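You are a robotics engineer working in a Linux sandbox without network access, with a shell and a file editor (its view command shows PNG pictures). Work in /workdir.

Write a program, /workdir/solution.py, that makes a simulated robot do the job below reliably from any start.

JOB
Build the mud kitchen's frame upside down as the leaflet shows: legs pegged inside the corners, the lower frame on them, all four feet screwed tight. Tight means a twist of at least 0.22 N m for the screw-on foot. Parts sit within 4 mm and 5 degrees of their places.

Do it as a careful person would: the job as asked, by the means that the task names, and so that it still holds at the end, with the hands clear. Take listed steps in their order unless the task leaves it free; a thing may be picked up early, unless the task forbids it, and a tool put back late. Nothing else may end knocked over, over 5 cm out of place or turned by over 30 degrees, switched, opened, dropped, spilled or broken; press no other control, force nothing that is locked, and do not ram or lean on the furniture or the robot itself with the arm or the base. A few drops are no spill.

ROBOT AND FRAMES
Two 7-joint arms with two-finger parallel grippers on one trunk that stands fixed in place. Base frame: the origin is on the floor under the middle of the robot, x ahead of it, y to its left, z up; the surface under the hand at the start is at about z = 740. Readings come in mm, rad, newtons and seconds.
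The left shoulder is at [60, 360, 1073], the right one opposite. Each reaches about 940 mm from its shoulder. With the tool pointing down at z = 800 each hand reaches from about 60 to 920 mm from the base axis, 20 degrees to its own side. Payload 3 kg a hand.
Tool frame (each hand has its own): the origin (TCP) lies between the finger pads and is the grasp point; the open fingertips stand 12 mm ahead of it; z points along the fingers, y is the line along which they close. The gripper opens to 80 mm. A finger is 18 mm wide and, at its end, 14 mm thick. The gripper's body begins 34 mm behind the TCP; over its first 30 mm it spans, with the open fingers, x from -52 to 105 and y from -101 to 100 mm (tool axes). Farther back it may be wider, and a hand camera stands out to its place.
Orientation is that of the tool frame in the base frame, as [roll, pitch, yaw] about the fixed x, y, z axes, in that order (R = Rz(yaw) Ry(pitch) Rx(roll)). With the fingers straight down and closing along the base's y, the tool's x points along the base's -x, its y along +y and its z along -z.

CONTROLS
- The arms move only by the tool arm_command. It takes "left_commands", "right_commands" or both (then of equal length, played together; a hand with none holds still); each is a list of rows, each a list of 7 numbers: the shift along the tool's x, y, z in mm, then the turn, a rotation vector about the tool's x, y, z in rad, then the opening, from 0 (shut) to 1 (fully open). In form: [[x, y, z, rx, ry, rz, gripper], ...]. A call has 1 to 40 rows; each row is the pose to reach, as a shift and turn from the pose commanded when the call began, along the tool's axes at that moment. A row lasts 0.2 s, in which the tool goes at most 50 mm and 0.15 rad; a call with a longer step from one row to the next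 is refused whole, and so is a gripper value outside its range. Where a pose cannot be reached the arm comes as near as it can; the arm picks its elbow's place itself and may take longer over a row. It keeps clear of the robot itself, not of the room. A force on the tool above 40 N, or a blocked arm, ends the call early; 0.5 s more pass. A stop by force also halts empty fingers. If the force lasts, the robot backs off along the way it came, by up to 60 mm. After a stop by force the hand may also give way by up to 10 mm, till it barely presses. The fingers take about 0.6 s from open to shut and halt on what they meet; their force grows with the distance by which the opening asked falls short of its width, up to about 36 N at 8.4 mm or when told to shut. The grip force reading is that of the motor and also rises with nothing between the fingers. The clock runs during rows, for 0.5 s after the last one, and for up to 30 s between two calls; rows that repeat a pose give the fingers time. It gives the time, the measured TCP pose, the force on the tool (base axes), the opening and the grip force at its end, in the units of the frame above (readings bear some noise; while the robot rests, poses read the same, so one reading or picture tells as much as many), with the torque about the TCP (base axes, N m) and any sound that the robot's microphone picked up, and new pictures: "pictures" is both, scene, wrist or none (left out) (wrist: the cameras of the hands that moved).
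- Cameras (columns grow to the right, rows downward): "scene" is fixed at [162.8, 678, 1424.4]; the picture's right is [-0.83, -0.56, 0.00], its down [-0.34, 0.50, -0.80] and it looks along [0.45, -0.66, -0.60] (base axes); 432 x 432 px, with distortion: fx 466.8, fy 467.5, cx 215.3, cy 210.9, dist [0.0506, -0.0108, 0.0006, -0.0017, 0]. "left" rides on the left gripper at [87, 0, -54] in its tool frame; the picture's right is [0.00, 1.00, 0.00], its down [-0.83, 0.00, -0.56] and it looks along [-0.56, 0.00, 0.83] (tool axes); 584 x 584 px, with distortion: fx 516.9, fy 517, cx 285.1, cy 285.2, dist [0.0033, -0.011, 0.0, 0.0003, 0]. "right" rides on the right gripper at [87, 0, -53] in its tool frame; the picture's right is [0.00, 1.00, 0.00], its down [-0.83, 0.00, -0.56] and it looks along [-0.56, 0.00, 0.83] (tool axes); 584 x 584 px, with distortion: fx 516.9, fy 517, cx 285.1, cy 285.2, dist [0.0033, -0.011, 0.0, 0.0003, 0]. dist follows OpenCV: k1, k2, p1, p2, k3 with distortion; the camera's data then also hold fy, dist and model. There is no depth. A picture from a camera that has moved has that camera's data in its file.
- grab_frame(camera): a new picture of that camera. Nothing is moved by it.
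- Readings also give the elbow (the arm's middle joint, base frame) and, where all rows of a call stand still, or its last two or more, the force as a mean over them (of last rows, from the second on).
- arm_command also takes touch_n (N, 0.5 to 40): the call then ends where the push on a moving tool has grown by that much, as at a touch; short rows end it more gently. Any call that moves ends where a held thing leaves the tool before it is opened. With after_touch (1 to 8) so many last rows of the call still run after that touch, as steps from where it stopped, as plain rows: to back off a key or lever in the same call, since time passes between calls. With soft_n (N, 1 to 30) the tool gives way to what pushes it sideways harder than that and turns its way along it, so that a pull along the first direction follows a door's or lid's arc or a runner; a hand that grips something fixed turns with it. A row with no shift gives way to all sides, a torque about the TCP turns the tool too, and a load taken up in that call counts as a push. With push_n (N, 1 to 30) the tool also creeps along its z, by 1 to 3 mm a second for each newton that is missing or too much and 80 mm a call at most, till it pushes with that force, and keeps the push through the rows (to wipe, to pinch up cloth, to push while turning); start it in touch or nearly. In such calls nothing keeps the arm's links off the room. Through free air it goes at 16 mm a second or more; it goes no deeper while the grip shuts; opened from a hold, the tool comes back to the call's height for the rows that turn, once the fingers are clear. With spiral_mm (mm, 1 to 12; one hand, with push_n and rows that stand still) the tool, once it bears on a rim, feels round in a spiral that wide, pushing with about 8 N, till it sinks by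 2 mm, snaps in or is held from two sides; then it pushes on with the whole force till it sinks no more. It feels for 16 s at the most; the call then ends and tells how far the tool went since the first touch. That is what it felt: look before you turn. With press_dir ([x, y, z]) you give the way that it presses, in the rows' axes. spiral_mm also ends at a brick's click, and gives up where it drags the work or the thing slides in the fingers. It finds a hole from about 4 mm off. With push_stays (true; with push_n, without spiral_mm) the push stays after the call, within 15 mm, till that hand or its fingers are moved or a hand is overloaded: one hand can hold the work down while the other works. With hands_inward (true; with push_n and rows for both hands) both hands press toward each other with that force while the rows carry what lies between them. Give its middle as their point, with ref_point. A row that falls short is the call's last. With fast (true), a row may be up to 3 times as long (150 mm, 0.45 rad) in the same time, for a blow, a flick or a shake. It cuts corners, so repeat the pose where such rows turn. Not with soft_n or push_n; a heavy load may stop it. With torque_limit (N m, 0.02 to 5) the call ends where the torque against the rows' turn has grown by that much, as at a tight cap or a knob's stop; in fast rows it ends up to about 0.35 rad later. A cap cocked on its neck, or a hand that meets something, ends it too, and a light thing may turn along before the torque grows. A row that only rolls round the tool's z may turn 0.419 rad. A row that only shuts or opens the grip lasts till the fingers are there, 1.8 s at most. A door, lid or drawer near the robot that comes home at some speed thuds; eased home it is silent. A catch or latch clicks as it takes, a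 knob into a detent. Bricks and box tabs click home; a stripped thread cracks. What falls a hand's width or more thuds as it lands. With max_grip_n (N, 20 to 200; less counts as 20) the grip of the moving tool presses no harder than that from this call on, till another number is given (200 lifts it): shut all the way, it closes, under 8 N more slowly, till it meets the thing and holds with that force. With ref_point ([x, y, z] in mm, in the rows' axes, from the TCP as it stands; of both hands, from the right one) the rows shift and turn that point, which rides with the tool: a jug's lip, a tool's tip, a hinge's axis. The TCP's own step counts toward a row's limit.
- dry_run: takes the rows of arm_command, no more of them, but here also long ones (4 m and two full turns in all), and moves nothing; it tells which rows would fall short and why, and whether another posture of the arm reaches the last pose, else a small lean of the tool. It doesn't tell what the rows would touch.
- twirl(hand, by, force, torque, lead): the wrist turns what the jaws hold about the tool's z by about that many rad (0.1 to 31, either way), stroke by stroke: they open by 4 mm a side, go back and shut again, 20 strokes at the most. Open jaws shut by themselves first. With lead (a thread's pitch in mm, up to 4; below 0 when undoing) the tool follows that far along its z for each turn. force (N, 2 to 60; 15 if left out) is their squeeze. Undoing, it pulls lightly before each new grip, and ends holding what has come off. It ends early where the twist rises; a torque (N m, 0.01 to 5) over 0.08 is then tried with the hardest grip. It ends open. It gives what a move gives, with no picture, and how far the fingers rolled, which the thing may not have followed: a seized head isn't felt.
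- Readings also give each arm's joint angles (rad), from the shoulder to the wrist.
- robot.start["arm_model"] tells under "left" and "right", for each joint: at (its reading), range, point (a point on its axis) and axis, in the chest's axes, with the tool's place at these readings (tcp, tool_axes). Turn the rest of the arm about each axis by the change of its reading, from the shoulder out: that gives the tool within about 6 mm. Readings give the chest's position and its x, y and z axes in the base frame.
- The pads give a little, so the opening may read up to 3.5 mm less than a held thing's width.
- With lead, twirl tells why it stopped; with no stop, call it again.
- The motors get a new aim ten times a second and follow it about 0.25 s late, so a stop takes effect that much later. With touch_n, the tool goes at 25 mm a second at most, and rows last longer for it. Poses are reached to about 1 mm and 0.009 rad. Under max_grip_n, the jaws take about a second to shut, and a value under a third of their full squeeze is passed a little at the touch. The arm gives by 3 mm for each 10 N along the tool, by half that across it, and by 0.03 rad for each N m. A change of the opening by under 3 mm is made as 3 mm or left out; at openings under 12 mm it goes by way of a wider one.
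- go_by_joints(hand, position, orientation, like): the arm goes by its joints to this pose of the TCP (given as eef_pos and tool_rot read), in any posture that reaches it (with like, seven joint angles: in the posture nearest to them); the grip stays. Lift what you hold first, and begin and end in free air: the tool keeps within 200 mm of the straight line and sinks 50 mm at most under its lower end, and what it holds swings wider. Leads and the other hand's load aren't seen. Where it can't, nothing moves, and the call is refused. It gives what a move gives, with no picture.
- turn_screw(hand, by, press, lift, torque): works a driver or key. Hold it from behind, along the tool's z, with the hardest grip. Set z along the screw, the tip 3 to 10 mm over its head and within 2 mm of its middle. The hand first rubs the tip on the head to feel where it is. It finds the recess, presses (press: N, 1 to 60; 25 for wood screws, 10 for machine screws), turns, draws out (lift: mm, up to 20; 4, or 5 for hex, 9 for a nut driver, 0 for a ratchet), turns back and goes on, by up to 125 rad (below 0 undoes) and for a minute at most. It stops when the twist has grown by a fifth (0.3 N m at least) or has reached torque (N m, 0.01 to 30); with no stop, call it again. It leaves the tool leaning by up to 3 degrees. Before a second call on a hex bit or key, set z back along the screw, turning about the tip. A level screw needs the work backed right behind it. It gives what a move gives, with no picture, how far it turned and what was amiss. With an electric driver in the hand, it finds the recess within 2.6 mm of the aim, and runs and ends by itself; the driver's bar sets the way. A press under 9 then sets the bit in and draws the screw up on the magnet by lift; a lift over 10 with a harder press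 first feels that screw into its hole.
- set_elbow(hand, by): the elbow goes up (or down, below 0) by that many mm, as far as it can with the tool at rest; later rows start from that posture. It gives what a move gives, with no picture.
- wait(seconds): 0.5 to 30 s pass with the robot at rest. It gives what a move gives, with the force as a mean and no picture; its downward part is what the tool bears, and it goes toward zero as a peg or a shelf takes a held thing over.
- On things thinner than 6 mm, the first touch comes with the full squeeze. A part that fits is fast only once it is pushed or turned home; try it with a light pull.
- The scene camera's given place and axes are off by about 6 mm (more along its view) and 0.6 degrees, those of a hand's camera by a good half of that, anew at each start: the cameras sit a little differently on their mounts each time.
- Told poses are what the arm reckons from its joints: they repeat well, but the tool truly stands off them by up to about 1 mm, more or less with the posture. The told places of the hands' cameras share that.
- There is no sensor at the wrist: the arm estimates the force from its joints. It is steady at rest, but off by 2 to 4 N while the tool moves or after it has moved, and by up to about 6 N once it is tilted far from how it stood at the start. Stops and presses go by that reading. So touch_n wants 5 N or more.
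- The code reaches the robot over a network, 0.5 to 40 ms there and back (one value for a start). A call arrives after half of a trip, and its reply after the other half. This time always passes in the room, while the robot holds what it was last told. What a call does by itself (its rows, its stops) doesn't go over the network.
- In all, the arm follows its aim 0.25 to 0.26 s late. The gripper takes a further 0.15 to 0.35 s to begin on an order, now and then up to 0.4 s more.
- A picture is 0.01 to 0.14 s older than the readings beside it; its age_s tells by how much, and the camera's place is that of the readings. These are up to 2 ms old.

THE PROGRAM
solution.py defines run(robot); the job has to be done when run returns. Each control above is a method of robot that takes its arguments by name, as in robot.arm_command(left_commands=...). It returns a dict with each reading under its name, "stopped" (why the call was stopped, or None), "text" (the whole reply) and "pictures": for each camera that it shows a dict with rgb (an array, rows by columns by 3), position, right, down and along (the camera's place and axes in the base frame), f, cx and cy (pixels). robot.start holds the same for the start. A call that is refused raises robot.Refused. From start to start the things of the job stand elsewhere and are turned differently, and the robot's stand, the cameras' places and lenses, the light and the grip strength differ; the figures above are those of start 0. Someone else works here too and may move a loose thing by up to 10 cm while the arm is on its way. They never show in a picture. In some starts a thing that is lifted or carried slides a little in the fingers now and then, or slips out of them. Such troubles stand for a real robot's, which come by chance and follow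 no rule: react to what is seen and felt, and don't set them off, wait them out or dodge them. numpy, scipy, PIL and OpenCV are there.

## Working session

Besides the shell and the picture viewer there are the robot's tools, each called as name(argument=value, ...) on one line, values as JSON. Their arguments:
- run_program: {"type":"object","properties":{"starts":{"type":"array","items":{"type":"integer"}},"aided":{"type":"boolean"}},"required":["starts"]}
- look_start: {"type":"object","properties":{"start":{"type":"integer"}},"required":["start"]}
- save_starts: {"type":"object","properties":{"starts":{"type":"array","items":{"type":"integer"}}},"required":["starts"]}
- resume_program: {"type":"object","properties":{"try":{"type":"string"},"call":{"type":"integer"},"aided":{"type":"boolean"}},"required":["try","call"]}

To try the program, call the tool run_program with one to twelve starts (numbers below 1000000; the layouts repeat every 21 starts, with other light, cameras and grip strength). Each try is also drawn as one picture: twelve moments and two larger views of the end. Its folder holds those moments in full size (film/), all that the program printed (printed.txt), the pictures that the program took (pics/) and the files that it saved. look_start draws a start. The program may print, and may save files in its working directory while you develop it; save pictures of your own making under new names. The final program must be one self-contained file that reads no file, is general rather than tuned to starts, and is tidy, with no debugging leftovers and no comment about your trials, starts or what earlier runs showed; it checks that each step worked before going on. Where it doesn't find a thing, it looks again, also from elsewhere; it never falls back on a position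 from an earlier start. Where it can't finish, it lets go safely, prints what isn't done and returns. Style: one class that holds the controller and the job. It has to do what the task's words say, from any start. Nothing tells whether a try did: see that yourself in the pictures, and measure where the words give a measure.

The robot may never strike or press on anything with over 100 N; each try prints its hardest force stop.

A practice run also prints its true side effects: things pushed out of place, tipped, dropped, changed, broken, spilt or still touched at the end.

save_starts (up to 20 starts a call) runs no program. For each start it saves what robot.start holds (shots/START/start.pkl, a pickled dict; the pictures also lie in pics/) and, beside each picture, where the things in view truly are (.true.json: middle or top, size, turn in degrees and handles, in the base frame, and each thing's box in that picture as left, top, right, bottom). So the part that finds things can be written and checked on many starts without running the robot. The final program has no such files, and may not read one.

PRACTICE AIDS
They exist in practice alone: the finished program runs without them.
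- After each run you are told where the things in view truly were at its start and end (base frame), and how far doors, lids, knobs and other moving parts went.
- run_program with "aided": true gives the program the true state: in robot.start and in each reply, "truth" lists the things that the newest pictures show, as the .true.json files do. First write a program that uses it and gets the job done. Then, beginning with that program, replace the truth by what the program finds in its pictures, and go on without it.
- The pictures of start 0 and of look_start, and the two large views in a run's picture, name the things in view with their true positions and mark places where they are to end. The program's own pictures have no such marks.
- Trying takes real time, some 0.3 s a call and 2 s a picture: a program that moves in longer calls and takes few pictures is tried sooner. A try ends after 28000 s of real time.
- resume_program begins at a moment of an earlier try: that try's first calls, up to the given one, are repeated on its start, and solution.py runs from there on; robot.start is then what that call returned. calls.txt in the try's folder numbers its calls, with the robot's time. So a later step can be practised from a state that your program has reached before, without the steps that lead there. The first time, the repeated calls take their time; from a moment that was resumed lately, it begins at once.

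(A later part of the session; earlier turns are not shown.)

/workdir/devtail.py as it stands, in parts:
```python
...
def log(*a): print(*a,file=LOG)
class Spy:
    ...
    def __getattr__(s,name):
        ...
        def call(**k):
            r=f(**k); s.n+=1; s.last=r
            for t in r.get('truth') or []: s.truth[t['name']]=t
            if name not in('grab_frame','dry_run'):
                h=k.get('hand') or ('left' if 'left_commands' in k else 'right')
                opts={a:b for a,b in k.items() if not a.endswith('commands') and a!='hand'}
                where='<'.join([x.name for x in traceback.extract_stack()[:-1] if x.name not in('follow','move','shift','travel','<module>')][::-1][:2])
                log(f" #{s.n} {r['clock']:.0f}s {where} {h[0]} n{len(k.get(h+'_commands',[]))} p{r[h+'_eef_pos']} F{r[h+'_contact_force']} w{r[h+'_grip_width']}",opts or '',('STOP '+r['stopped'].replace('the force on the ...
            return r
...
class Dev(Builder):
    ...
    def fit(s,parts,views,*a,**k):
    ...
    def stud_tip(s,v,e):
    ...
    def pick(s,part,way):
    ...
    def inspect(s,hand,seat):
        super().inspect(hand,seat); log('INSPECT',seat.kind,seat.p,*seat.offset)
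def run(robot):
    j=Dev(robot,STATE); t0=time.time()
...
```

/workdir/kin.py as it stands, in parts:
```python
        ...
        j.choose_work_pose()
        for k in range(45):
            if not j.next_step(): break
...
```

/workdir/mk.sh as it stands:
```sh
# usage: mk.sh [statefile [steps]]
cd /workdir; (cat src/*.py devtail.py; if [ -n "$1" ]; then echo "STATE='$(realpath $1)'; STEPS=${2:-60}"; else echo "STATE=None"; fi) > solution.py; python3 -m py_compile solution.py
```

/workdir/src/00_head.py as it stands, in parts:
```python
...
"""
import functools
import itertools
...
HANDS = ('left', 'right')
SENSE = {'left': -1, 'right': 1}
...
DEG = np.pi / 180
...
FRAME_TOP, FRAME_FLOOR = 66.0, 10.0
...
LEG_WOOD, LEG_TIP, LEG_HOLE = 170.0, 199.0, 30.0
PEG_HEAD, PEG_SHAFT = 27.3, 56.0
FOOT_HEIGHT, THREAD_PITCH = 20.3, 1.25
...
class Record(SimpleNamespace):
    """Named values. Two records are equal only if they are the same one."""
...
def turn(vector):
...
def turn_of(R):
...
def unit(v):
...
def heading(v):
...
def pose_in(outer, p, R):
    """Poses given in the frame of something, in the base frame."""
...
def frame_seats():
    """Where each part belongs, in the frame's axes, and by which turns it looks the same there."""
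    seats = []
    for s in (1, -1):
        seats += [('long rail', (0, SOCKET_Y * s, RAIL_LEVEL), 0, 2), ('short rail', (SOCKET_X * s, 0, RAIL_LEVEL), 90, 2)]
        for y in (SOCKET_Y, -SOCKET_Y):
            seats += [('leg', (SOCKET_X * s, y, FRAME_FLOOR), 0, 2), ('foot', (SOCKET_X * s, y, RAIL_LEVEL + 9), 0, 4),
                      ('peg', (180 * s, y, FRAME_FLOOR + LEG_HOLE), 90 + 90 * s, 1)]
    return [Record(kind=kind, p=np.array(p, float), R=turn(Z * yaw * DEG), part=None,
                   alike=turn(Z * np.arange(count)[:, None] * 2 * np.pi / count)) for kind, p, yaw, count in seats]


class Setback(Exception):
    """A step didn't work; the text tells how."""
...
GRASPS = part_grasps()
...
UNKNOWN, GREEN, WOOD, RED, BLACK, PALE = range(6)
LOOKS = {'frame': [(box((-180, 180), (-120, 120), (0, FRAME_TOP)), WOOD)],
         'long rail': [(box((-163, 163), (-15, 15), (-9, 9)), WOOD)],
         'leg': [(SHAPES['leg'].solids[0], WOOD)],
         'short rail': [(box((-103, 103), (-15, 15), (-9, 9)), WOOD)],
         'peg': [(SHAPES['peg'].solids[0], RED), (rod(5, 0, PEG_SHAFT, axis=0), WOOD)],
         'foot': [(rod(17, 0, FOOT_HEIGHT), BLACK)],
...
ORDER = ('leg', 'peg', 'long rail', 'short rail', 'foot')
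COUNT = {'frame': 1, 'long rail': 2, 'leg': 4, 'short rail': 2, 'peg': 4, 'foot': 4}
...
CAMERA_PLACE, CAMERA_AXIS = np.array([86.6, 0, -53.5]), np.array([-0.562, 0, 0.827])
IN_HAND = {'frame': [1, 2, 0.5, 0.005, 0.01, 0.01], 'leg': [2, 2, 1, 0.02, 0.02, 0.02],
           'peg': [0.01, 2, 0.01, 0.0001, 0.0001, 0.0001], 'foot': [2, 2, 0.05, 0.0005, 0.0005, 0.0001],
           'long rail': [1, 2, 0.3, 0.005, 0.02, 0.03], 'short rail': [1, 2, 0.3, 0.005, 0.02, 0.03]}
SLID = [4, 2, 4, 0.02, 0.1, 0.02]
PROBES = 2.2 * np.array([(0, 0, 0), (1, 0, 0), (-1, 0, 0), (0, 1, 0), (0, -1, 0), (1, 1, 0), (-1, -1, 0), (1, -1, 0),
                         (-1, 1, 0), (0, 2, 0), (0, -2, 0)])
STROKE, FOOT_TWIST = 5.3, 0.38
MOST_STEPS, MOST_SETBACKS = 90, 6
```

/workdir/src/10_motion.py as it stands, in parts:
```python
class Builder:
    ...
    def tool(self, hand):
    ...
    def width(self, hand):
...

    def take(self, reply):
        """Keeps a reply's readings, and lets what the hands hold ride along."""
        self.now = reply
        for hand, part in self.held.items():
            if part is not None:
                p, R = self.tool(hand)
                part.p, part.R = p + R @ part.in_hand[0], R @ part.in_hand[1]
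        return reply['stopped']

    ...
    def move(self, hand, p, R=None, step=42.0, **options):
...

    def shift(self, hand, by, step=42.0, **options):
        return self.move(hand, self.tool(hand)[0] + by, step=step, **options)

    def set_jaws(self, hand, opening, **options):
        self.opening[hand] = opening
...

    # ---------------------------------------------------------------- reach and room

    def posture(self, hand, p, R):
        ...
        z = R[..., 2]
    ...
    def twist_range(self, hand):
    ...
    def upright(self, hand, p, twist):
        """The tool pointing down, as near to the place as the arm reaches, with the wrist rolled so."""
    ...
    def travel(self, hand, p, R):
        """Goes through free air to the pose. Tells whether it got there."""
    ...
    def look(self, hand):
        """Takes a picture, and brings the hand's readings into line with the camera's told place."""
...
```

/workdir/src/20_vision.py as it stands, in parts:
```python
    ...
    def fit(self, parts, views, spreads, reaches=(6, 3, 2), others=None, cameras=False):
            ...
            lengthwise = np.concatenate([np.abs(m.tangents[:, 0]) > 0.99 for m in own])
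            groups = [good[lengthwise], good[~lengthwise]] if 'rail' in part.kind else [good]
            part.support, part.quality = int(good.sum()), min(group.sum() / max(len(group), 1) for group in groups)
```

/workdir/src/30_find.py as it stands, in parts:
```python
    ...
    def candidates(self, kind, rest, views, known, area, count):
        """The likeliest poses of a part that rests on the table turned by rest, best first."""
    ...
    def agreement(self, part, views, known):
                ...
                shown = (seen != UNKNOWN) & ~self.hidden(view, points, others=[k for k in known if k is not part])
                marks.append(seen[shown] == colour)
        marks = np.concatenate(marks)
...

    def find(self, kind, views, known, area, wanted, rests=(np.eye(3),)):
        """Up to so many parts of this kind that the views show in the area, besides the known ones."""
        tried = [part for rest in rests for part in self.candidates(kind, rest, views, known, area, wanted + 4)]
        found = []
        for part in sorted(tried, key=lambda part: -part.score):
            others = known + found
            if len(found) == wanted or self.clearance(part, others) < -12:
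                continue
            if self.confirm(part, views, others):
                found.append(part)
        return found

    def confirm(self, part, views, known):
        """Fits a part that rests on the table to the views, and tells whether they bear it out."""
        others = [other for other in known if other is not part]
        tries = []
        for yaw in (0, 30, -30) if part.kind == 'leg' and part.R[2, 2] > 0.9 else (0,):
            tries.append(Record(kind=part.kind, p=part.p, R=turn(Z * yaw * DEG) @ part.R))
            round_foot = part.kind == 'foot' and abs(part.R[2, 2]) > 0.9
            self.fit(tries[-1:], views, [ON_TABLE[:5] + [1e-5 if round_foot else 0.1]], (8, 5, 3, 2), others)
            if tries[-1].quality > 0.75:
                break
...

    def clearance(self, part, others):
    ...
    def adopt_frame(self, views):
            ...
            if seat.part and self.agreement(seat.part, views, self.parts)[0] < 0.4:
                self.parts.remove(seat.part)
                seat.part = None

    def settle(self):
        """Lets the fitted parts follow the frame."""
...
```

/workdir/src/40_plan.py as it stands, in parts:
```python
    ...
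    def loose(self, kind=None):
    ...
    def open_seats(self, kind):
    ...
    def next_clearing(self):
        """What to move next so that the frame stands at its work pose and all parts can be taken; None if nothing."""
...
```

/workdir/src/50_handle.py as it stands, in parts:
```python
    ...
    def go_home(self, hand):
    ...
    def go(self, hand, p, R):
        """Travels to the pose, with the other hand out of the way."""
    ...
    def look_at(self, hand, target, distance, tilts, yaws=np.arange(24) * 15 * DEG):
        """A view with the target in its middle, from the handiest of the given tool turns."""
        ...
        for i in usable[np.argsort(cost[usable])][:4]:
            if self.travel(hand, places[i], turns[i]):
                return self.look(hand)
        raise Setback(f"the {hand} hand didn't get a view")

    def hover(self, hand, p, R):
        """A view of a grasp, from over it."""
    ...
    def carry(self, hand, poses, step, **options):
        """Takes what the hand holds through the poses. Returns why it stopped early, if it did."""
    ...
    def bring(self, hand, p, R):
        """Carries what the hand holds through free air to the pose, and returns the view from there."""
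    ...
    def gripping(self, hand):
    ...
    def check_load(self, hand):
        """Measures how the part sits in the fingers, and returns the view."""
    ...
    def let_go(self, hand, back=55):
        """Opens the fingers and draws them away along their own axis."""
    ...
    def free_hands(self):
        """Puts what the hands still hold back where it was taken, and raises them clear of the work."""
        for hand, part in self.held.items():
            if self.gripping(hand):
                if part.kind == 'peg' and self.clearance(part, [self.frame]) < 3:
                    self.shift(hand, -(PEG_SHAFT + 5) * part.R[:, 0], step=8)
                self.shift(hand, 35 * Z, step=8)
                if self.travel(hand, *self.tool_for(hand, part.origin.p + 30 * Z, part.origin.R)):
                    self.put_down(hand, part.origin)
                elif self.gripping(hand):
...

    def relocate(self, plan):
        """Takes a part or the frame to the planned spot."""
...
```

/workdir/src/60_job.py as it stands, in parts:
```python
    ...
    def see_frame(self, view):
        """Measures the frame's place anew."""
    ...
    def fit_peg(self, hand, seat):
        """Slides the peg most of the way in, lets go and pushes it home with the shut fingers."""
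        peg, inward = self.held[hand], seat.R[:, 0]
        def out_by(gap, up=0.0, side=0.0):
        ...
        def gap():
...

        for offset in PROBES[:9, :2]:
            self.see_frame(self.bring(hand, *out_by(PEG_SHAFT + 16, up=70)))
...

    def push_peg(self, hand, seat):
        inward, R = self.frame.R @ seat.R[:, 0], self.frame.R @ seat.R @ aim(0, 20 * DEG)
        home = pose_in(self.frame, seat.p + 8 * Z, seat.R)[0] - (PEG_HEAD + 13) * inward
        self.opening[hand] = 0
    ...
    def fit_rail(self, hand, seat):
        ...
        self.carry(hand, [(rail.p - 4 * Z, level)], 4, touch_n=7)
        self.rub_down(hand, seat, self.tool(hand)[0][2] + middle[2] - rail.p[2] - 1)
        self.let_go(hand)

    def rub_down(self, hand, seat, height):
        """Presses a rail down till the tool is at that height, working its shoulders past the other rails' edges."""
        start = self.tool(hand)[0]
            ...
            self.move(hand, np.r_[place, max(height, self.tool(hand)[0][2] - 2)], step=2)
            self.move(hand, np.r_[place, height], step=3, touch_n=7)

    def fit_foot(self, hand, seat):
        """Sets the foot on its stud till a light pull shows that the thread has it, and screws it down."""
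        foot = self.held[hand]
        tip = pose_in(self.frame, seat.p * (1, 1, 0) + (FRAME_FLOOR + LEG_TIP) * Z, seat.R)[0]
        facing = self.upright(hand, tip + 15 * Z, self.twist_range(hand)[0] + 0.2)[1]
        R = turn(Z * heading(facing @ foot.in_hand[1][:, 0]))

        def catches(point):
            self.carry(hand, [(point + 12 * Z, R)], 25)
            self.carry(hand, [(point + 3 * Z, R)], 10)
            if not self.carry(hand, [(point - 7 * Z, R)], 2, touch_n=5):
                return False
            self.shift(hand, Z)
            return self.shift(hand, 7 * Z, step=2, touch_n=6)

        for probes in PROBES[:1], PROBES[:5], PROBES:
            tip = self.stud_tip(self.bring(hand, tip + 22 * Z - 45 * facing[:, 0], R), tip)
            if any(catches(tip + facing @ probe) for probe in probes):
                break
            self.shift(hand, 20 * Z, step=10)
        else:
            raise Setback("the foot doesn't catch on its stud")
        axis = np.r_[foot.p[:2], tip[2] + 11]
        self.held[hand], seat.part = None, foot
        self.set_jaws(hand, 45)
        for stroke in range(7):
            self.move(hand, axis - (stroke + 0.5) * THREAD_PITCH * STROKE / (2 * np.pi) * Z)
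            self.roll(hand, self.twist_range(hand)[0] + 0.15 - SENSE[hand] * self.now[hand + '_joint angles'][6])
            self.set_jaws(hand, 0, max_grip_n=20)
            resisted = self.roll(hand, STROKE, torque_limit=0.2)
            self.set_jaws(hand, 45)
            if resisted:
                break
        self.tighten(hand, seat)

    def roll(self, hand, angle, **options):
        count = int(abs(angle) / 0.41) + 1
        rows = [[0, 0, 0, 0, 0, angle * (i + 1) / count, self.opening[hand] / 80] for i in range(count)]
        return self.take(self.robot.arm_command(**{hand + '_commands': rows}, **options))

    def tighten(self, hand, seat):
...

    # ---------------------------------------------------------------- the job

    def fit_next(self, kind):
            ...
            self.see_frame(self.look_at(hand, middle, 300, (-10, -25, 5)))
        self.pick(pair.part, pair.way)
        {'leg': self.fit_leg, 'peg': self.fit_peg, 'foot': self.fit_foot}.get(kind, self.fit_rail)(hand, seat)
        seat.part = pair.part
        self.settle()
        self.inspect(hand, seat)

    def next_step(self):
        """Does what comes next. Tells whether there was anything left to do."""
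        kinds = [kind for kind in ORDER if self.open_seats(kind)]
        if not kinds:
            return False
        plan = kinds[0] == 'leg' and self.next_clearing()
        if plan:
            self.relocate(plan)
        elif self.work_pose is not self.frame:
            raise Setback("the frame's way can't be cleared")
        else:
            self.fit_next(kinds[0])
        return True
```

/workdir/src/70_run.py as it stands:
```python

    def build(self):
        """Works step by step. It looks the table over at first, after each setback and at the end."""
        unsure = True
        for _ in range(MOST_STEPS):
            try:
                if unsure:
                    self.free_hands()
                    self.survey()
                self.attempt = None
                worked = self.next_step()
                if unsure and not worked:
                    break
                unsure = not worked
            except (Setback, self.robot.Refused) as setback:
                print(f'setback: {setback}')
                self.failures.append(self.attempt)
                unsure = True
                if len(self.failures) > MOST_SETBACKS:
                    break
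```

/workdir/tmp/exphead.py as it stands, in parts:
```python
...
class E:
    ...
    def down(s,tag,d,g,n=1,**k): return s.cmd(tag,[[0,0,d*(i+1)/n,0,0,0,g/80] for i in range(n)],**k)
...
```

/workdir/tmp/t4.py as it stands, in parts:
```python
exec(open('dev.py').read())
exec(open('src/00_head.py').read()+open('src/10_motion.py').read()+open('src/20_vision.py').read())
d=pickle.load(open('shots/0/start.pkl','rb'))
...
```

```bash
cd /workdir; cat runs/025_start7/printed.txt | cut -c1-150 | head -70; grep -n "catches" runs/023_start4/log.txt | head -40 | cut -c1-200
```

```text
    TRUTH [731.0, 124.0, 958.0] -106.0 1
-1.538
back p [730.9, 126.3, 963.1] F [0.0, 1.3, -1.7] T [0.04, -0.06, -0.02] w 32.7  
press p [731.4, 126.3, 960.8] F [-1.3, 1.3, 3.0] T [-0.04, -0.19, 0.12] w 32.4  
roll p [731.3, 126.7, 960.6] F [1.4, 0.7, 2.6] T [0.19, -0.22, -0.04] w 32.4  
    TRUTH [730.0, 125.0, 956.0] -132.0 1
pull p [730.9, 126.2, 962.9] F [0.3, 1.9, -7.8] T [0.24, -0.14, -0.16] w 32.4  
    TRUTH [730.0, 125.0, 958.0] -132.0 1
press p [731.3, 126.1, 962.2] F [-0.2, 1.7, -3.7] T [0.23, -0.08, -0.18] w 32.4  
roll p [731.2, 126.4, 961.5] F [-0.8, 0.1, -2.7] T [0.57, 0.14, -0.11] w 32.4  
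    TRUTH [729.0, 126.0, 956.0] -179.0 1
pull p [731.7, 125.8, 963.2] F [0.3, 0.1, -10.7] T [0.22, -0.15, -0.07] w 32.4  
    TRUTH [730.0, 125.0, 958.0] -179.0 1
press p [731.9, 126.1, 962.9] F [0.4, 0.9, -7.2] T [0.2, 0.12, -0.11] w 32.4  
roll p [731.5, 125.9, 962.7] F [-0.2, 0.2, -3.8] T [0.46, -0.29, -0.12] w 32.4  
    TRUTH [730.0, 126.0, 958.0] 134.0 1
pull p [731.3, 125.7, 965.1] F [-2.2, 0.9, -11.5] T [0.2, -0.31, -0.1] w 32.4  
    TRUTH [730.0, 126.0, 960.0] 134.0 1
press p [731.8, 125.9, 962.9] F [-1.4, 0.4, -4.8] T [0.19, -0.1, -0.04] w 32.4  
roll p [731.3, 125.2, 962.4] F [1.1, -1.7, -5.2] T [0.06, -0.17, -0.17] w 32.4  
    TRUTH [731.0, 127.0, 958.0] 87.0 0
pull p [731.3, 125.6, 964.5] F [-1.6, 0.4, -11.5] T [0.29, -0.18, -0.27] w 32.4  
    TRUTH [731.0, 127.0, 960.0] 87.0 0
press p [731.5, 125.9, 962.7] F [-1.6, -0.3, -8.1] T [0.05, -0.36, -0.03] w 32.4  
roll p [731.1, 125.8, 962.5] F [-1.1, -0.2, -8.3] T [0.23, -0.02, -0.09] w 32.4  
    TRUTH [732.0, 127.0, 957.0] 40.0 0
pull p [731.1, 125.8, 965.7] F [-2.7, -1.7, -12.9] T [0.34, -0.23, -0.08] w 32.4  
    TRUTH [732.0, 127.0, 961.0] 40.0 0
press p [731.8, 126.3, 962.3] F [-0.1, 0.0, -7.8] T [0.27, -0.18, -0.11] w 32.4  
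roll p [731.6, 127.0, 962.2] F [-0.1, 1.3, -5.9] T [0.52, -0.04, -0.02] w 32.4  
    TRUTH [733.0, 127.0, 957.0] -7.0 0
pull p [731.3, 125.8, 964.8] F [0.1, -0.9, -12.8] T [0.47, -0.06, -0.16] w 32.4  
    TRUTH [733.0, 126.0, 960.0] -7.0 0
press p [731.8, 126.1, 962.6] F [0.5, -0.4, -7.0] T [0.42, 0.07, -0.08] w 32.4  
open p [732.1, 126.2, 962.3] F [0.2, -0.9, -0.3] T [0.24, -0.09, -0.18] w 44.6  
    TRUTH [734.0, 128.0, 955.0] -6.0 0
back p [731.3, 125.5, 962.7] F [1.4, -0.1, -1.0] T [0.11, 0.19, -0.24] w 44.6  
shut p [731.7, 126.5, 962.7] F [-0.6, 0.4, -0.9] T [0.13, -0.14, -0.1] w 33.2  
roll p [731.8, 126.4, 962.2] F [0.3, 0.5, -2.2] T [0.24, -0.34, -0.1] w 33.2  
    TRUTH [730.0, 127.0, 954.0] 56.0 1
open p [731.2, 126.1, 962.2] F [-0.4, 1.8, -1.1] T [0.01, -0.11, 0.01] w 45.1  
back p [731.2, 125.3, 960.7] F [0.1, 1.3, -1.1] T [0.06, -0.08, -0.21] w 45.1  
shut p [731.7, 125.6, 960.7] F [-0.3, 0.3, -0.6] T [0.13, -0.27, -0.15] w 32.9  
roll p [731.8, 126.4, 959.6] F [0.7, 3.9, 1.6] T [0.32, -0.06, 0.08] w 32.9  
    TRUTH [731.0, 126.0, 953.0] 118.0 1
open p [731.0, 125.5, 959.7] F [-1.7, 0.8, -0.3] T [0.08, -0.23, -0.15] w 45.1  
back p [731.4, 126.9, 958.0] F [-0.6, 0.8, -1.1] T [0.03, -0.11, -0.02] w 45.1  
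shut p [731.4, 126.0, 958.1] F [0.9, 0.6, -1.1] T [0.14, -0.03, 0.0] w 32.7  
roll p [731.7, 126.4, 957.1] F [1.0, 2.3, -0.5] T [0.56, -0.38, 0.0] w 32.7  
    TRUTH [731.0, 127.0, 952.0] -179.0 1
open p [731.4, 125.8, 957.5] F [-0.6, 1.4, -1.2] T [0.14, -0.2, -0.26] w 44.6  
back p [731.0, 126.2, 956.2] F [0.1, 0.6, -0.5] T [0.14, -0.14, -0.05] w 44.6  
shut p [731.3, 126.4, 956.3] F [0.5, 0.0, -0.5] T [0.15, -0.07, -0.06] w 33.5  
roll p [731.7, 126.3, 955.5] F [1.6, 1.2, -1.2] T [0.4, 0.02, 0.01] w 33.5  
    TRUTH [730.0, 127.0, 951.0] -117.0 1
open p [731.0, 125.7, 955.7] F [-0.1, -0.5, -0.6] T [0.17, -0.16, -0.04] w 44.6  
back p [730.9, 125.6, 955.0] F [0.3, 0.2, -1.5] T [0.15, -0.01, -0.14] w 44.6  
shut p [731.7, 125.9, 954.6] F [-0.3, 2.8, -0.4] T [-0.1, -0.13, -0.13] w 32.7  
roll p [731.7, 126.3, 953.8] F [1.2, 1.8, 0.3] T [0.53, -0.24, -0.02] w 32.7  
    TRUTH [731.0, 126.0, 950.0] -55.0 1
open p [730.7, 125.7, 954.0] F [-1.6, 1.2, -0.4] T [0.1, -0.22, -0.18] w 44.8  
back p [731.1, 126.0, 951.8] F [-1.3, 2.1, -1.7] T [-0.1, -0.32, -0.1] w 44.8  
shut p [731.1, 126.0, 952.4] F [0.3, 0.5, -0.6] T [-0.01, 0.07, -0.13] w 33.5  
roll p [732.1, 126.6, 951.8] F [1.1, 3.0, -1.0] T [0.32, -0.23, 0.01] w 33.2  
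    TRUTH [732.0, 127.0, 949.0] 7.0 1
open p [731.2, 125.9, 951.3] F [0.4, -0.3, 0.9] T [0.3, -0.08, 0.03] w 45.1  
back p [731.3, 125.8, 950.6] F [-1.0, -0.1, 1.5] T [0.38, -0.11, -0.1] w 45.1  
shut p [731.7, 125.8, 950.9] F [-0.8, -0.6, 2.6] T [0.4, -0.18, -0.2] w 33.8  
roll p [730.6, 123.6, 950.5] F [0.4, -4.9, 1.5] T [0.29, -0.02, 0.16] w 33.5  
    TRUTH [729.0, 125.0, 948.0] -156.0 0
745: #503 765s carry<catches r n2 p[569.2, -52.1, 975.8] F[0.2, -0.2, 0.2] w33.1   
746: #504 766s carry<catches r n1 p[568.7, -53.0, 968.0] F[1.0, 1.5, 1.1] w33.1   
747: #505 768s carry<catches r n6 p[569.3, -52.5, 961.2] F[0.7, 0.5, 1.9] w33.1 {'touch_n': 5} STOP row 6 (right hand): F changed by as much as was asked; the commanded pose now lies on the row's line
748: #506 768s catches<<genexpr> r n1 p[569.2, -52.5, 961.4] F[0.5, 0.6, 0.0] w33.1   
749: #507 770s catches<<genexpr> r n4 p[569.2, -52.2, 964.1] F[0.8, 0.6, 0.6] w33.1 {'touch_n': 6} STOP row 3 (right hand): F changed by as much as was asked; the commanded pose now lies on the row's 
814: #561 888s carry<catches r n2 p[736.6, -82.7, 977.4] F[-0.2, 1.8, 1.7] w32.8   
815: #562 889s carry<catches r n1 p[737.5, -81.4, 967.4] F[0.9, 1.6, 1.7] w32.8   
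816: #563 890s carry<catches r n5 p[736.8, -81.9, 961.2] F[2.2, 1.4, 2.3] w32.8 {'touch_n': 5} STOP row 5 (right hand): F changed by as much as was asked; the commanded pose now lies on the row's line
817: #564 891s catches<<genexpr> r n1 p[736.8, -82.0, 961.3] F[2.5, 1.6, 0.3] w32.8   
818: #565 892s catches<<genexpr> r n4 p[736.6, -81.1, 969.2] F[1.6, 1.9, -0.5] w32.8 {'touch_n': 6}  
825: #569 895s carry<catches r n2 p[736.8, -81.8, 977.4] F[-0.7, 0.4, 0.9] w32.8   
826: #570 896s carry<catches r n1 p[737.5, -81.8, 968.1] F[0.0, 0.2, 1.5] w32.8   
827: #571 898s carry<catches r n6 p[737.6, -81.8, 961.6] F[-0.9, 0.2, 1.5] w32.8 {'touch_n': 5} STOP row 5 (right hand): F changed by as much as was asked; the commanded pose now lies on the row's lin
828: #572 898s catches<<genexpr> r n1 p[737.3, -81.3, 961.6] F[-0.3, 0.1, -0.6] w32.8   
829: #573 900s catches<<genexpr> r n4 p[737.6, -81.3, 969.7] F[-0.1, 0.2, 0.1] w32.8 {'touch_n': 6}  
830: #574 900s carry<catches r n1 p[738.5, -80.9, 976.3] F[0.3, -0.8, -0.2] w32.8   
831: #575 901s carry<catches r n1 p[739.5, -79.7, 968.6] F[-0.9, 0.1, 0.9] w32.8   
832: #576 903s carry<catches r n6 p[738.4, -80.4, 961.5] F[1.5, 0.9, 2.0] w32.8 {'touch_n': 5} STOP row 6 (right hand): F changed by as much as was asked; the commanded pose now lies on the row's line
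833: #577 904s catches<<genexpr> r n1 p[738.4, -80.4, 961.6] F[1.6, 1.1, -0.2] w32.8   
834: #578 905s catches<<genexpr> r n4 p[738.6, -79.9, 969.1] F[0.8, 0.5, 0.3] w32.8 {'touch_n': 6}  
835: #579 906s carry<catches r n1 p[734.8, -83.6, 976.3] F[1.1, 0.8, 1.2] w32.8   
836: #580 906s carry<catches r n1 p[735.6, -83.0, 968.6] F[1.9, 0.7, 1.2] w32.8   
837: #581 908s carry<catches r n6 p[735.6, -83.2, 964.4] F[2.0, 0.4, 2.9] w32.8 {'touch_n': 5} STOP row 5 (right hand): F changed by as much as was asked; the commanded pose now lies on the row's line
838: #582 908s catches<<genexpr> r n1 p[735.6, -82.9, 965.9] F[1.5, 0.1, 2.5] w32.8   
839: #583 910s catches<<genexpr> r n4 p[735.9, -82.9, 973.6] F[1.6, -0.9, 0.2] w32.8 {'touch_n': 6}  
840: #584 910s carry<catches r n1 p[738.0, -83.2, 976.0] F[1.0, 0.4, 0.0] w32.8   
841: #585 911s carry<catches r n1 p[738.4, -83.7, 968.0] F[-0.3, 0.8, 2.8] w32.8   
842: #586 913s carry<catches r n6 p[738.1, -82.7, 961.3] F[-0.1, 0.0, 3.0] w32.8 {'touch_n': 5} STOP row 6 (right hand): F changed by as much as was asked; the commanded pose now lies on the row's lin
843: #587 914s catches<<genexpr> r n1 p[738.2, -83.2, 961.3] F[-0.5, 1.5, 0.6] w32.8   
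844: #588 915s catches<<genexpr> r n4 p[738.6, -83.1, 969.5] F[1.0, 0.3, -0.8] w32.8 {'touch_n': 6}  
845: #589 916s carry<catches r n1 p[735.9, -79.6, 976.7] F[1.0, 0.3, 0.1] w32.8   
846: #590 916s carry<catches r n1 p[735.3, -81.0, 968.4] F[0.5, 1.0, 3.1] w32.8   
847: #591 918s carry<catches r n6 p[735.6, -79.9, 964.9] F[0.4, 1.1, 2.8] w32.8 {'touch_n': 5} STOP row 5 (right hand): F changed by as much as was asked; the commanded pose now lies on the row's line
848: #592 919s catches<<genexpr> r n1 p[735.5, -79.9, 965.7] F[0.7, 0.7, 1.7] w32.8   
849: #593 920s catches<<genexpr> r n4 p[735.5, -79.8, 973.1] F[-0.3, 0.4, 0.4] w32.8 {'touch_n': 6}  
856: #597 923s carry<catches r n2 p[738.7, -82.1, 976.8] F[-0.9, 1.8, 1.0] w32.8   
857: #598 924s carry<catches r n1 p[738.4, -81.7, 968.0] F[1.0, 2.6, 1.7] w32.8   
858: #599 926s carry<catches r n6 p[737.9, -82.2, 961.2] F[0.5, 2.0, 2.2] w32.8 {'touch_n': 5} STOP row 6 (right hand): F changed by as much as was asked; the commanded pose now lies on the row's line
859: #600 926s catches<<genexpr> r n1 p[737.8, -82.3, 961.2] F[0.6, 2.0, 0.0] w32.8   
860: #601 928s catches<<genexpr> r n4 p[738.0, -82.0, 969.5] F[1.0, 2.0, 0.0] w32.8 {'touch_n': 6}  
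```

```bash
cd /workdir; mkdir -p bak; cp -r src bak/src_023; python3 - <<'EOF'
import re
def sub(f,a,b,n=1):
    s=open('src/'+f).read(); assert s.count(a)>=1,(f,a); open('src/'+f,'w').write(s.replace(a,b,n))
# rail quality
sub('20_vision.py',"""            groups = [good[lengthwise], good[~lengthwise]] if 'rail' in part.kind else [good]
""","""            split = 'rail' in part.kind and min(lengthwise.sum(), (~lengthwise).sum()) >= 4
            groups = [good[lengthwise], good[~lengthwise]] if split else [good]
""")
# overexposed wood
sub('30_find.py',"marks.append(seen[shown] == colour)","marks.append((seen[shown] == colour) | (seen[shown] == PALE) & (colour == WOOD))")
# find: best of all readings of a candidate
sub('30_find.py','''        tried = [part for rest in rests for part in self.candidates(kind, rest, views, known, area, wanted + 4)]
        found = []
        for part in sorted(tried, key=lambda part: -part.score):
            others = known + found
            if len(found) == wanted or self.clearance(part, others) < -12:
                continue
            if self.confirm(part, views, others):
                found.append(part)
        return found
''','''        tried = [part for rest in rests for part in self.candidates(kind, rest, views, known, area, wanted + 4)]
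        tried += [self.end_for_end(part) for part in tried if abs(part.R[2, 2]) < 0.5]
        borne_out = [part for part in tried if self.clearance(part, known) > -12 and self.confirm(part, views, known)]
        found = []
        for part in sorted(borne_out, key=lambda part: -part.quality):
            if len(found) < wanted and self.clearance(part, found) > -4:
                found.append(part)
        return found

    @staticmethod
    def end_for_end(part):
        """The part turned half round about the vertical through its body's middle."""
        middle = part.p + part.R @ LOOKS[part.kind][0][0].corners.mean(0)
        half_turn = turn(Z * np.pi)
        return Record(kind=part.kind, p=middle + half_turn @ (part.p - middle), R=half_turn @ part.R)
''')
sub('30_find.py','''                self.parts.remove(seat.part)
                seat.part = None
''','''                self.parts.remove(seat.part)
                seat.part, seat.done = None, False
''')
sub('00_head.py',"part=None,\n","part=None, done=False, tries=0,\n")
sub('00_head.py',"STROKE, FOOT_TWIST = 5.3, 0.38\nMOST_STEPS, MOST_SETBACKS = 90, 6",
"""PEG_PROBES = (0, 0), (2.5, 0), (-2.5, 0), (1.5, 2.5), (1.5, -2.5), (5, 0)
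LEAST_QUALITY = {'leg': 0.5, 'peg': 0.3, 'long rail': 0.3, 'short rail': 0.3, 'foot': 0.5}
STROKE, FOOT_TWIST = 5.3, 0.3
MOST_STEPS, MOST_SETBACKS, MOST_TRIES = 120, 14, 3""")
sub('10_motion.py','''    def take(self, reply):''','''    def force(self, hand):
        return np.array(self.now[hand + '_contact_force'])

    def take(self, reply):''')
sub('10_motion.py','''    # ---------------------------------------------------------------- reach and room
''','''    def roll(self, hand, angle, lead=0.0):
        """Turns the tool about its own axis, and advances it by lead for each full turn."""
        count = int(abs(angle) / 0.41) + 1
        rows = [[0, 0, lead * part / (2 * np.pi), 0, 0, part, self.opening[hand] / 80]
                for part in (angle * (i + 1) / count for i in range(count))]
        return self.take(self.robot.arm_command(**{hand + '_commands': rows}))

    def wind_back(self, hand):
        """Rolls the wrist to where it has most of its turn before it."""
        self.roll(hand, self.twist_range(hand)[0] + 0.15 - SENSE[hand] * self.now[hand + '_joint angles'][6])

    # ---------------------------------------------------------------- reach and room
''')
sub('50_handle.py','''            if self.travel(hand, places[i], turns[i]):
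                return self.look(hand)
''','''            self.travel(hand, places[i], turns[i])
            p, R = self.tool(hand)
            if np.linalg.norm((target - p) @ R - CAMERA_PLACE - distance * CAMERA_AXIS) < 60:
                return self.look(hand)
''')
sub('50_handle.py','''        tries = []
        for spread in (IN_HAND[part.kind], SLID):
            tries.append(Record(kind=part.kind, p=part.p, R=part.R))
            self.fit(tries[-1:], [view], [axes @ np.diag(np.square(spread)) @ axes.T], (8, 5, 3, 2), [])
        best = tries[1] if tries[1].quality > tries[0].quality + 0.1 else tries[0]
''','''        firm, slid = (Record(kind=part.kind, p=part.p, R=part.R) for _ in range(2))
        for tried, spread in (firm, IN_HAND[part.kind]), (slid, SLID):
            self.fit([tried], [view], [axes @ np.diag(np.square(spread)) @ axes.T], (8, 5, 3, 2),
                     [self.frame] * (part.kind == 'peg'))
        far = np.linalg.norm(slid.p - firm.p) > 3.5 or np.linalg.norm(turn_of(firm.R.T @ slid.R)) > 4 * DEG
        best = slid if slid.quality > firm.quality + 0.1 and (far or firm.quality < 0.55) else firm
''')
sub('50_handle.py','''            if self.gripping(hand):
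                if part.kind == 'peg' and self.clearance(part, [self.frame]) < 3:
                    self.shift(hand, -(PEG_SHAFT + 5) * part.R[:, 0], step=8)
                self.shift(hand, 35 * Z, step=8)
                if self.travel(''','''            if self.gripping(hand):
                if part.kind == 'peg' and self.clearance(part, [self.frame]) < 3:
                    self.shift(hand, -(PEG_SHAFT + 5) * unit(part.R[:, 0] * (1, 1, 0)), step=8)
                self.shift(hand, 35 * Z, step=8)
            if self.gripping(hand):
                if self.travel(''')

s=open('src/60_job.py').read()
a=s.index("        for offset in PROBES[:9, :2]:"); b=s.index("    def push_peg")
s=s[:a]+'''        for offset in PEG_PROBES:
            self.see_frame(self.bring(hand, *out_by(PEG_SHAFT + 16, up=70)))
            self.carry(hand, [out_by(PEG_SHAFT + 16, *offset)], 30)
            self.carry(hand, [out_by(PEG_SHAFT + 5, *offset)], 10)
            self.carry(hand, [out_by(PEG_SHAFT - 10, *offset)], 3, touch_n=6)
            self.see_frame(self.check_load(hand))
            if peg.R[:, 0] @ self.frame.R @ inward < np.cos(7 * DEG):
                raise Setback('the peg has turned in the fingers')
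            if gap() < PEG_SHAFT - 5:
                break
            self.carry(hand, [out_by(PEG_SHAFT + 16, *offset)], 10)
        else:
            raise Setback("the peg doesn't find its hole")
        for _ in range(3):
            if not self.carry(hand, [out_by(13)], 4, touch_n=6):
                break
        self.set_jaws(hand, GRASPS['peg'].opening)
        self.held[hand] = None
        self.shift(hand, self.frame.R @ inward * -42, step=20)

'''+s[b:]
s=s.replace('''"""Slides the peg most of the way in, lets go and pushes it home with the shut fingers."""''','''"""Feels the peg's tip into its hole, slides it most of the way in and lets go."""''')
s=s.replace('''    def push_peg(self, hand, seat):
''','''    def push_peg(self, hand, seat):
        """Pushes the peg home with the shut fingers."""
''')
s=s.replace('''        self.rub_down(hand, seat, self.tool(hand)[0][2] + middle[2] - rail.p[2] - 1)
        self.let_go(hand)
''','''        height = self.tool(hand)[0][2] + middle[2] - rail.p[2] - 1
        if not any(self.rub_down(hand, seat, height) for _ in range(3)):
            raise Setback(f"the {rail.kind} doesn't go all the way down")
        self.let_go(hand)
''')
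s=s.replace('''        """Presses a rail down till the tool is at that height, working its shoulders past the other rails' edges."""''','''        """Presses a rail down, working its shoulders past the other rails' edges. Tells whether the tool got that low."""''')
s=s.replace('''            self.move(hand, np.r_[place, height], step=3, touch_n=7)
''','''            self.move(hand, np.r_[place, height], step=3, touch_n=7)
        return self.tool(hand)[0][2] < height + 4.5
''')
a=s.index("    def fit_foot"); b=s.index("    # ---------------------------------------------------------------- the job")
s=s[:a]+'''    def fit_foot(self, hand, seat):
        """Turns the foot onto its stud till a light pull shows that the thread has it, and runs it most of the way down."""
        foot = self.held[hand]
        tip = pose_in(self.frame, seat.p * (1, 1, 0) + (FRAME_FLOOR + LEG_TIP) * Z, seat.R)[0]
        facing = self.upright(hand, tip + 15 * Z, self.twist_range(hand)[0] + 0.2)[1]
        R = turn(Z * heading(facing @ foot.in_hand[1][:, 0]))

        def catches(point):
            self.carry(hand, [(point + 12 * Z, R)], 25)
            self.carry(hand, [(point + 3 * Z, R)], 10)
            unloaded = self.force(hand)
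            self.carry(hand, [(point - 7 * Z, R)], 2, touch_n=5)
            self.shift(hand, -1.2 * Z)
            self.roll(hand, STROKE, THREAD_PITCH)
            self.shift(hand, 9 * Z, step=3)
            if (unloaded - self.force(hand))[2] > 5.5:
                self.shift(hand, -7.5 * Z, step=3)
                return True
            self.roll(hand, -STROKE)
            return False

        for probes in PROBES[:1], PROBES[:5], PROBES:
            tip = self.stud_tip(self.bring(hand, tip + 22 * Z - 45 * facing[:, 0], R), tip)
            if any(catches(tip + facing @ probe) for probe in probes):
                break
            self.shift(hand, 20 * Z, step=10)
        else:
            raise Setback("the foot doesn't catch on its stud")
        self.held[hand], seat.part = None, foot
        for _ in range(5):
            self.set_jaws(hand, 45)
            self.wind_back(hand)
            self.grip_foot(hand, 20)
            self.roll(hand, STROKE, THREAD_PITCH)
        self.set_jaws(hand, 45)

    def grip_foot(self, hand, force):
        self.set_jaws(hand, 0, max_grip_n=force)
        if abs(self.width(hand) - GRASPS['foot'].width) > 4:
            raise Setback("the foot isn't on its stud")

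    def twist(self, hand):
        """The mean twist that the wrist meets over a few short steps in the tightening direction."""
        readings = []
        for _ in range(5):
            self.roll(hand, 0.04)
            readings.append(self.now[hand + '_ft_torque'][2])
        return np.mean(readings)

    def tighten(self, hand, seat):
        """Turns the foot on till it is measured to bear the twist asked for, and lifts the hand off."""
        p = pose_in(self.frame, seat.p + 18 * Z, seat.R)[0]
        if np.linalg.norm(self.tool(hand)[0] - p) > 20:
            p = p + self.inspect(hand, seat) * (1, 1, 0)
            self.opening[hand] = 50
            self.go(hand, *self.upright(hand, p + 40 * Z, 0))
            self.move(hand, p, step=8, touch_n=10)
        for _ in range(4):
            self.wind_back(hand)
            self.grip_foot(hand, 200)
            self.take(self.robot.twirl(hand=hand, by=12.0, lead=THREAD_PITCH, force=20, torque=FOOT_TWIST))
            self.set_jaws(hand, 50)
            self.wind_back(hand)
            idle = self.twist(hand)
            self.grip_foot(hand, 200)
            borne = self.twist(hand) - idle
            self.set_jaws(hand, 50)
            if borne > FOOT_TWIST:
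                break
        self.shift(hand, 50 * Z, step=25)
        if borne <= FOOT_TWIST:
            raise Setback("the foot doesn't get tight")

    def inspect(self, hand, seat):
        """Looks at a fitted part, and returns how far it is off its place."""
        p, R = pose_in(self.frame, seat.p, seat.R)
        self.opening[hand] = 80
        target = p + (120 if seat.kind == 'leg' else 0) * Z
        view = self.look_at(hand, target, 280, (-30, -20) if seat.kind == 'peg' else (0, -15, 10))
        self.see_frame(view)
        p, R = pose_in(self.frame, seat.p, seat.R)
        tries = [Record(kind=seat.kind, p=p - out * R[:, 0], R=R) for out in ((0, 6, 13, 25) if seat.kind == 'peg' else (0,))]
        for tried in tries:
            self.fit([tried], [view], [[3, 3, 3, 0.02, 0.02, 0.02]], (8, 5, 3, 2),
                     [part for part in self.parts if part is not seat.part])
        best = max(tries, key=lambda tried: tried.quality)
        if best.quality < LEAST_QUALITY[seat.kind]:
            raise Setback(f"the {seat.kind} isn't in its place")
        return best.p - p

    def finish(self, seat):
        """Brings a part that sits in its seat all the way home, and checks that it is."""
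        seat.tries += 1
        if seat.kind == 'peg':
            self.push_peg(seat.hand, seat)
        if seat.kind == 'foot':
            self.tighten(seat.hand, seat)
        offset = self.inspect(seat.hand, seat)
        seat.done = seat.kind != 'peg' or offset @ self.frame.R @ seat.R[:, 0] > -2.2

'''+s[b:]
a=s.index("        self.pick(pair.part, pair.way)\n        {'leg'")
s=s[:a]+'''        self.pick(pair.part, pair.way)
        seat.hand, seat.tries = hand, 0
        {'leg': self.fit_leg, 'peg': self.fit_peg, 'foot': self.fit_foot}.get(kind, self.fit_rail)(hand, seat)
        seat.part = pair.part
        self.settle()

    def next_step(self):
        """Does what comes next. Tells whether there was anything left to do."""
        unfinished = [seat for seat in self.seats if seat.part and not seat.done and seat.tries < MOST_TRIES]
        kinds = [kind for kind in ORDER if self.open_seats(kind)]
        if unfinished:
            self.finish(unfinished[0])
        elif not kinds:
            return False
        elif plan := kinds[0] == 'leg' and self.next_clearing():
            self.relocate(plan)
        elif self.work_pose is not self.frame:
            raise Setback("the frame's way can't be cleared")
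        else:
            self.fit_next(kinds[0])
        return True
'''
open('src/60_job.py','w').write(s)
open('src/70_run.py','w').write('''
    def build(self):
        """Works step by step. It looks the table over at first, after each setback and at the end."""
        unsure = True
        for _ in range(MOST_STEPS):
            try:
                if unsure:
                    self.free_hands()
                    self.survey()
                self.attempt = None
                worked = self.next_step()
                if unsure and not worked:
                    break
                unsure = not worked
            except (Setback, self.robot.Refused) as setback:
                print(f'setback: {setback}')
                self.failures.append(self.attempt)
                unsure = True
                if len(self.failures) > MOST_SETBACKS:
                    break
        self.withdraw()

    def withdraw(self):
        """Lets go of all, takes the hands away and tells what isn't done."""
        for _ in range(2):
            with contextlib.suppress(Setback, self.robot.Refused):
                self.free_hands()
                for hand in HANDS:
                    self.go_home(hand)
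        left = [f"{count} of {COUNT[kind]} for '{kind}'" for kind in ORDER
                if (count := sum(seat.kind == kind and not seat.done for seat in self.seats))]
        print('not done: ' + ', '.join(left) if left else 'done')
''')
sub('00_head.py','import functools','import contextlib\nimport functools')

d=open('devtail.py').read()
d=d.replace("        super().inspect(hand,seat); log('INSPECT',seat.kind,seat.p,*seat.offset)\n","""        o=super().inspect(hand,seat); log('INSPECT',seat.kind,seat.p,o@s.frame.R@seat.R); return o
    def twist(s,hand):
        t=super().twist(hand); log('TWIST %.2f'%t); return t
    def rub_down(s,hand,seat,height):
        r=super().rub_down(hand,seat,height); log('RUB %.1f %.1f'%(height,s.tool(hand)[0][2])); return r
    def survey(s):
        try: super().survey()
        except Exception as e:
            log('SETBACK',s.robot.n,e,'>'.join(f.name for f in traceback.extract_tb(e.__traceback__)[1:])); raise
        for p in s.loose(): log('   LOOSE',p.kind,p.p,'up',p.R[2],'q%.2f'%p.quality)
""")
d=d.replace("opts or '',(","opts or '',r.get('fingers rolled',''),(")
open('devtail.py','w').write(d)
EOF
sed -i 's/r.look . (fit_peg|check_load<bring<fit_leg|check_load<engages)|roll<catches . n13 .\*hard./r"look . (check_load<fit_peg|check_load<bring<fit_leg|check_load<engages)|carry<catches .*touch_n"/' stats.py; grep re.search stats.py
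bash mk.sh; grep -n "def roll\|def tighten\|def inspect\|def fit(" kin.py
```

```text
        elif cur and re.search(r"look . (check_load<fit_peg|check_load<bring<fit_leg|check_load<engages)|carry<catches .*touch_n",l): cur[1]+=1
19:    def fit(s,parts,*a,**k):
21:    def roll(s,*a,**k): pass
23:    def tighten(s,hand,seat): s.shift(hand,50*Z)
```

```bash
cd /workdir; python3 - <<'EOF'
s=open('kin.py').read()
s=s.replace("    def tighten(s,hand,seat): s.shift(hand,50*Z)\n","""    def tighten(s,hand,seat): s.shift(hand,50*Z)
    def force(s,hand):
        s.k=-getattr(s,'k',-1); return Z*10*s.k
    def grip_foot(s,*a): pass
    def wind_back(s,*a): pass
""").replace("range(45)","range(70)")
open('kin.py','w').write(s)
EOF
export OMP_NUM_THREADS=1 OPENBLAS_NUM_THREADS=1; (python3 kin.py 0 > tmp/o1 2>&1 & python3 kin.py 12 > tmp/o2 2>&1; wait); cat tmp/o1 tmp/o2; cat tmp/t20.py | head -30
```

```text
0 4,24,23,4, Lfoo(49,-23>45,-21) Lfoo/30(78,14>78,18) Rfra(68,-17>64,-12) Rleg Lleg Lleg Rleg .. Rfoo Lfoo Lfoo Rfoo | 333s 92pics cpu15
12 24,5,24,23, Lfoo(64,29>63,57) Rfra(59,-1>60,0) Lleg/45(83,1>78,-15) Lfoo/30(83,7>81,54) Rleg/15 Lleg Rleg Lleg .. Lfoo Rfoo Lfoo Rfoo | 356s 96pics cpu20
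exec(open('/workdir/dev.py').read()); exec(load_src())
for s in map(int,sys.argv[1:]):
    j,views,truth=survey(s); t0=time.time()
    j.take_stock(views)
    out=[]
    for leg in j.of_kind('leg'):
        t=min((t for t in truth if 'leg' in t['name']),key=lambda t:np.linalg.norm(np.array(t['centre'])[:2]-leg.p[:2]))
        d=np.linalg.norm(np.array(t['centre'])[:2]-leg.p[:2])
        out.append('%.0f/%.0f/%.2f'%(d,np.degrees(wrap(heading(leg.R[:,0])-t['yaw']*DEG,np.pi)),j.hole_evidence(leg,views)))
    print(s,{k:len(j.of_kind(k)) for k in COUNT}==COUNT,out,'%.0fs'%(time.time()-t0),flush=True)
```

```bash
cd /workdir; export OMP_NUM_THREADS=1 OPENBLAS_NUM_THREADS=1; (python3 tmp/t20.py 0 1 2 3 4 5 6 7 8 9 > tmp/o1 2>&1 & python3 tmp/t20.py 10 11 12 13 14 15 16 17 18 19 > tmp/o2 2>&1; wait); cat tmp/o1 tmp/o2
```

```text
0 True ['0/0/1.08', '0/1/1.22', '1/0/0.69', '1/0/0.29'] 24s
1 True ['1/0/0.94', '2/0/0.87', '2/0/0.65', '2/1/1.16'] 28s
2 True ['1/-0/1.43', '2/0/0.51', '1/1/0.98', '1/-0/0.76'] 25s
3 True ['3/0/0.95', '2/1/1.49', '2/1/0.97', '3/-0/0.34'] 26s
4 True ['1/0/0.84', '1/-0/0.34', '0/0/0.62', '1/1/0.89'] 26s
5 True ['0/-0/1.05', '1/0/1.52', '1/0/1.31', '1/1/1.24'] 28s
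6 True ['1/0/1.03', '2/0/0.88', '0/1/1.12', '1/1/1.29'] 26s
7 True ['1/1/0.92', '1/1/0.70', '2/1/1.20', '1/0/0.89'] 25s
8 True ['1/1/1.17', '1/-0/1.33', '1/0/0.73', '0/-0/0.79'] 24s
9 True ['1/2/1.08', '2/1/0.63', '1/0/0.35', '1/1/0.54'] 23s
10 True ['2/0/0.85', '4/1/1.19', '3/0/0.83', '2/0/0.57'] 26s
11 True ['2/-0/0.92', '1/1/0.67', '1/1/1.48', '1/0/1.40'] 27s
12 True ['1/-0/1.29', '1/1/1.09', '1/1/1.41', '1/0/1.12'] 25s
13 True ['1/0/0.85', '1/0/0.94', '1/-0/0.65', '1/1/1.27'] 27s
14 True ['1/0/1.06', '1/1/1.58', '1/1/1.50', '0/0/1.25'] 26s
15 True ['1/-0/0.94', '1/0/0.67', '2/1/0.70', '2/0/1.15'] 25s
16 True ['0/2/1.46', '1/-0/0.62', '1/-1/0.42', '1/0/0.11'] 24s
17 True ['1/-0/1.28', '1/1/1.06', '1/1/0.78', '1/0/0.44'] 24s
18 True ['2/-0/0.79', '1/1/1.27', '1/-0/1.00', '1/1/0.96'] 25s
19 True ['1/1/1.19', '0/0/0.69', '1/1/1.26', '0/0/1.63'] 25s
```

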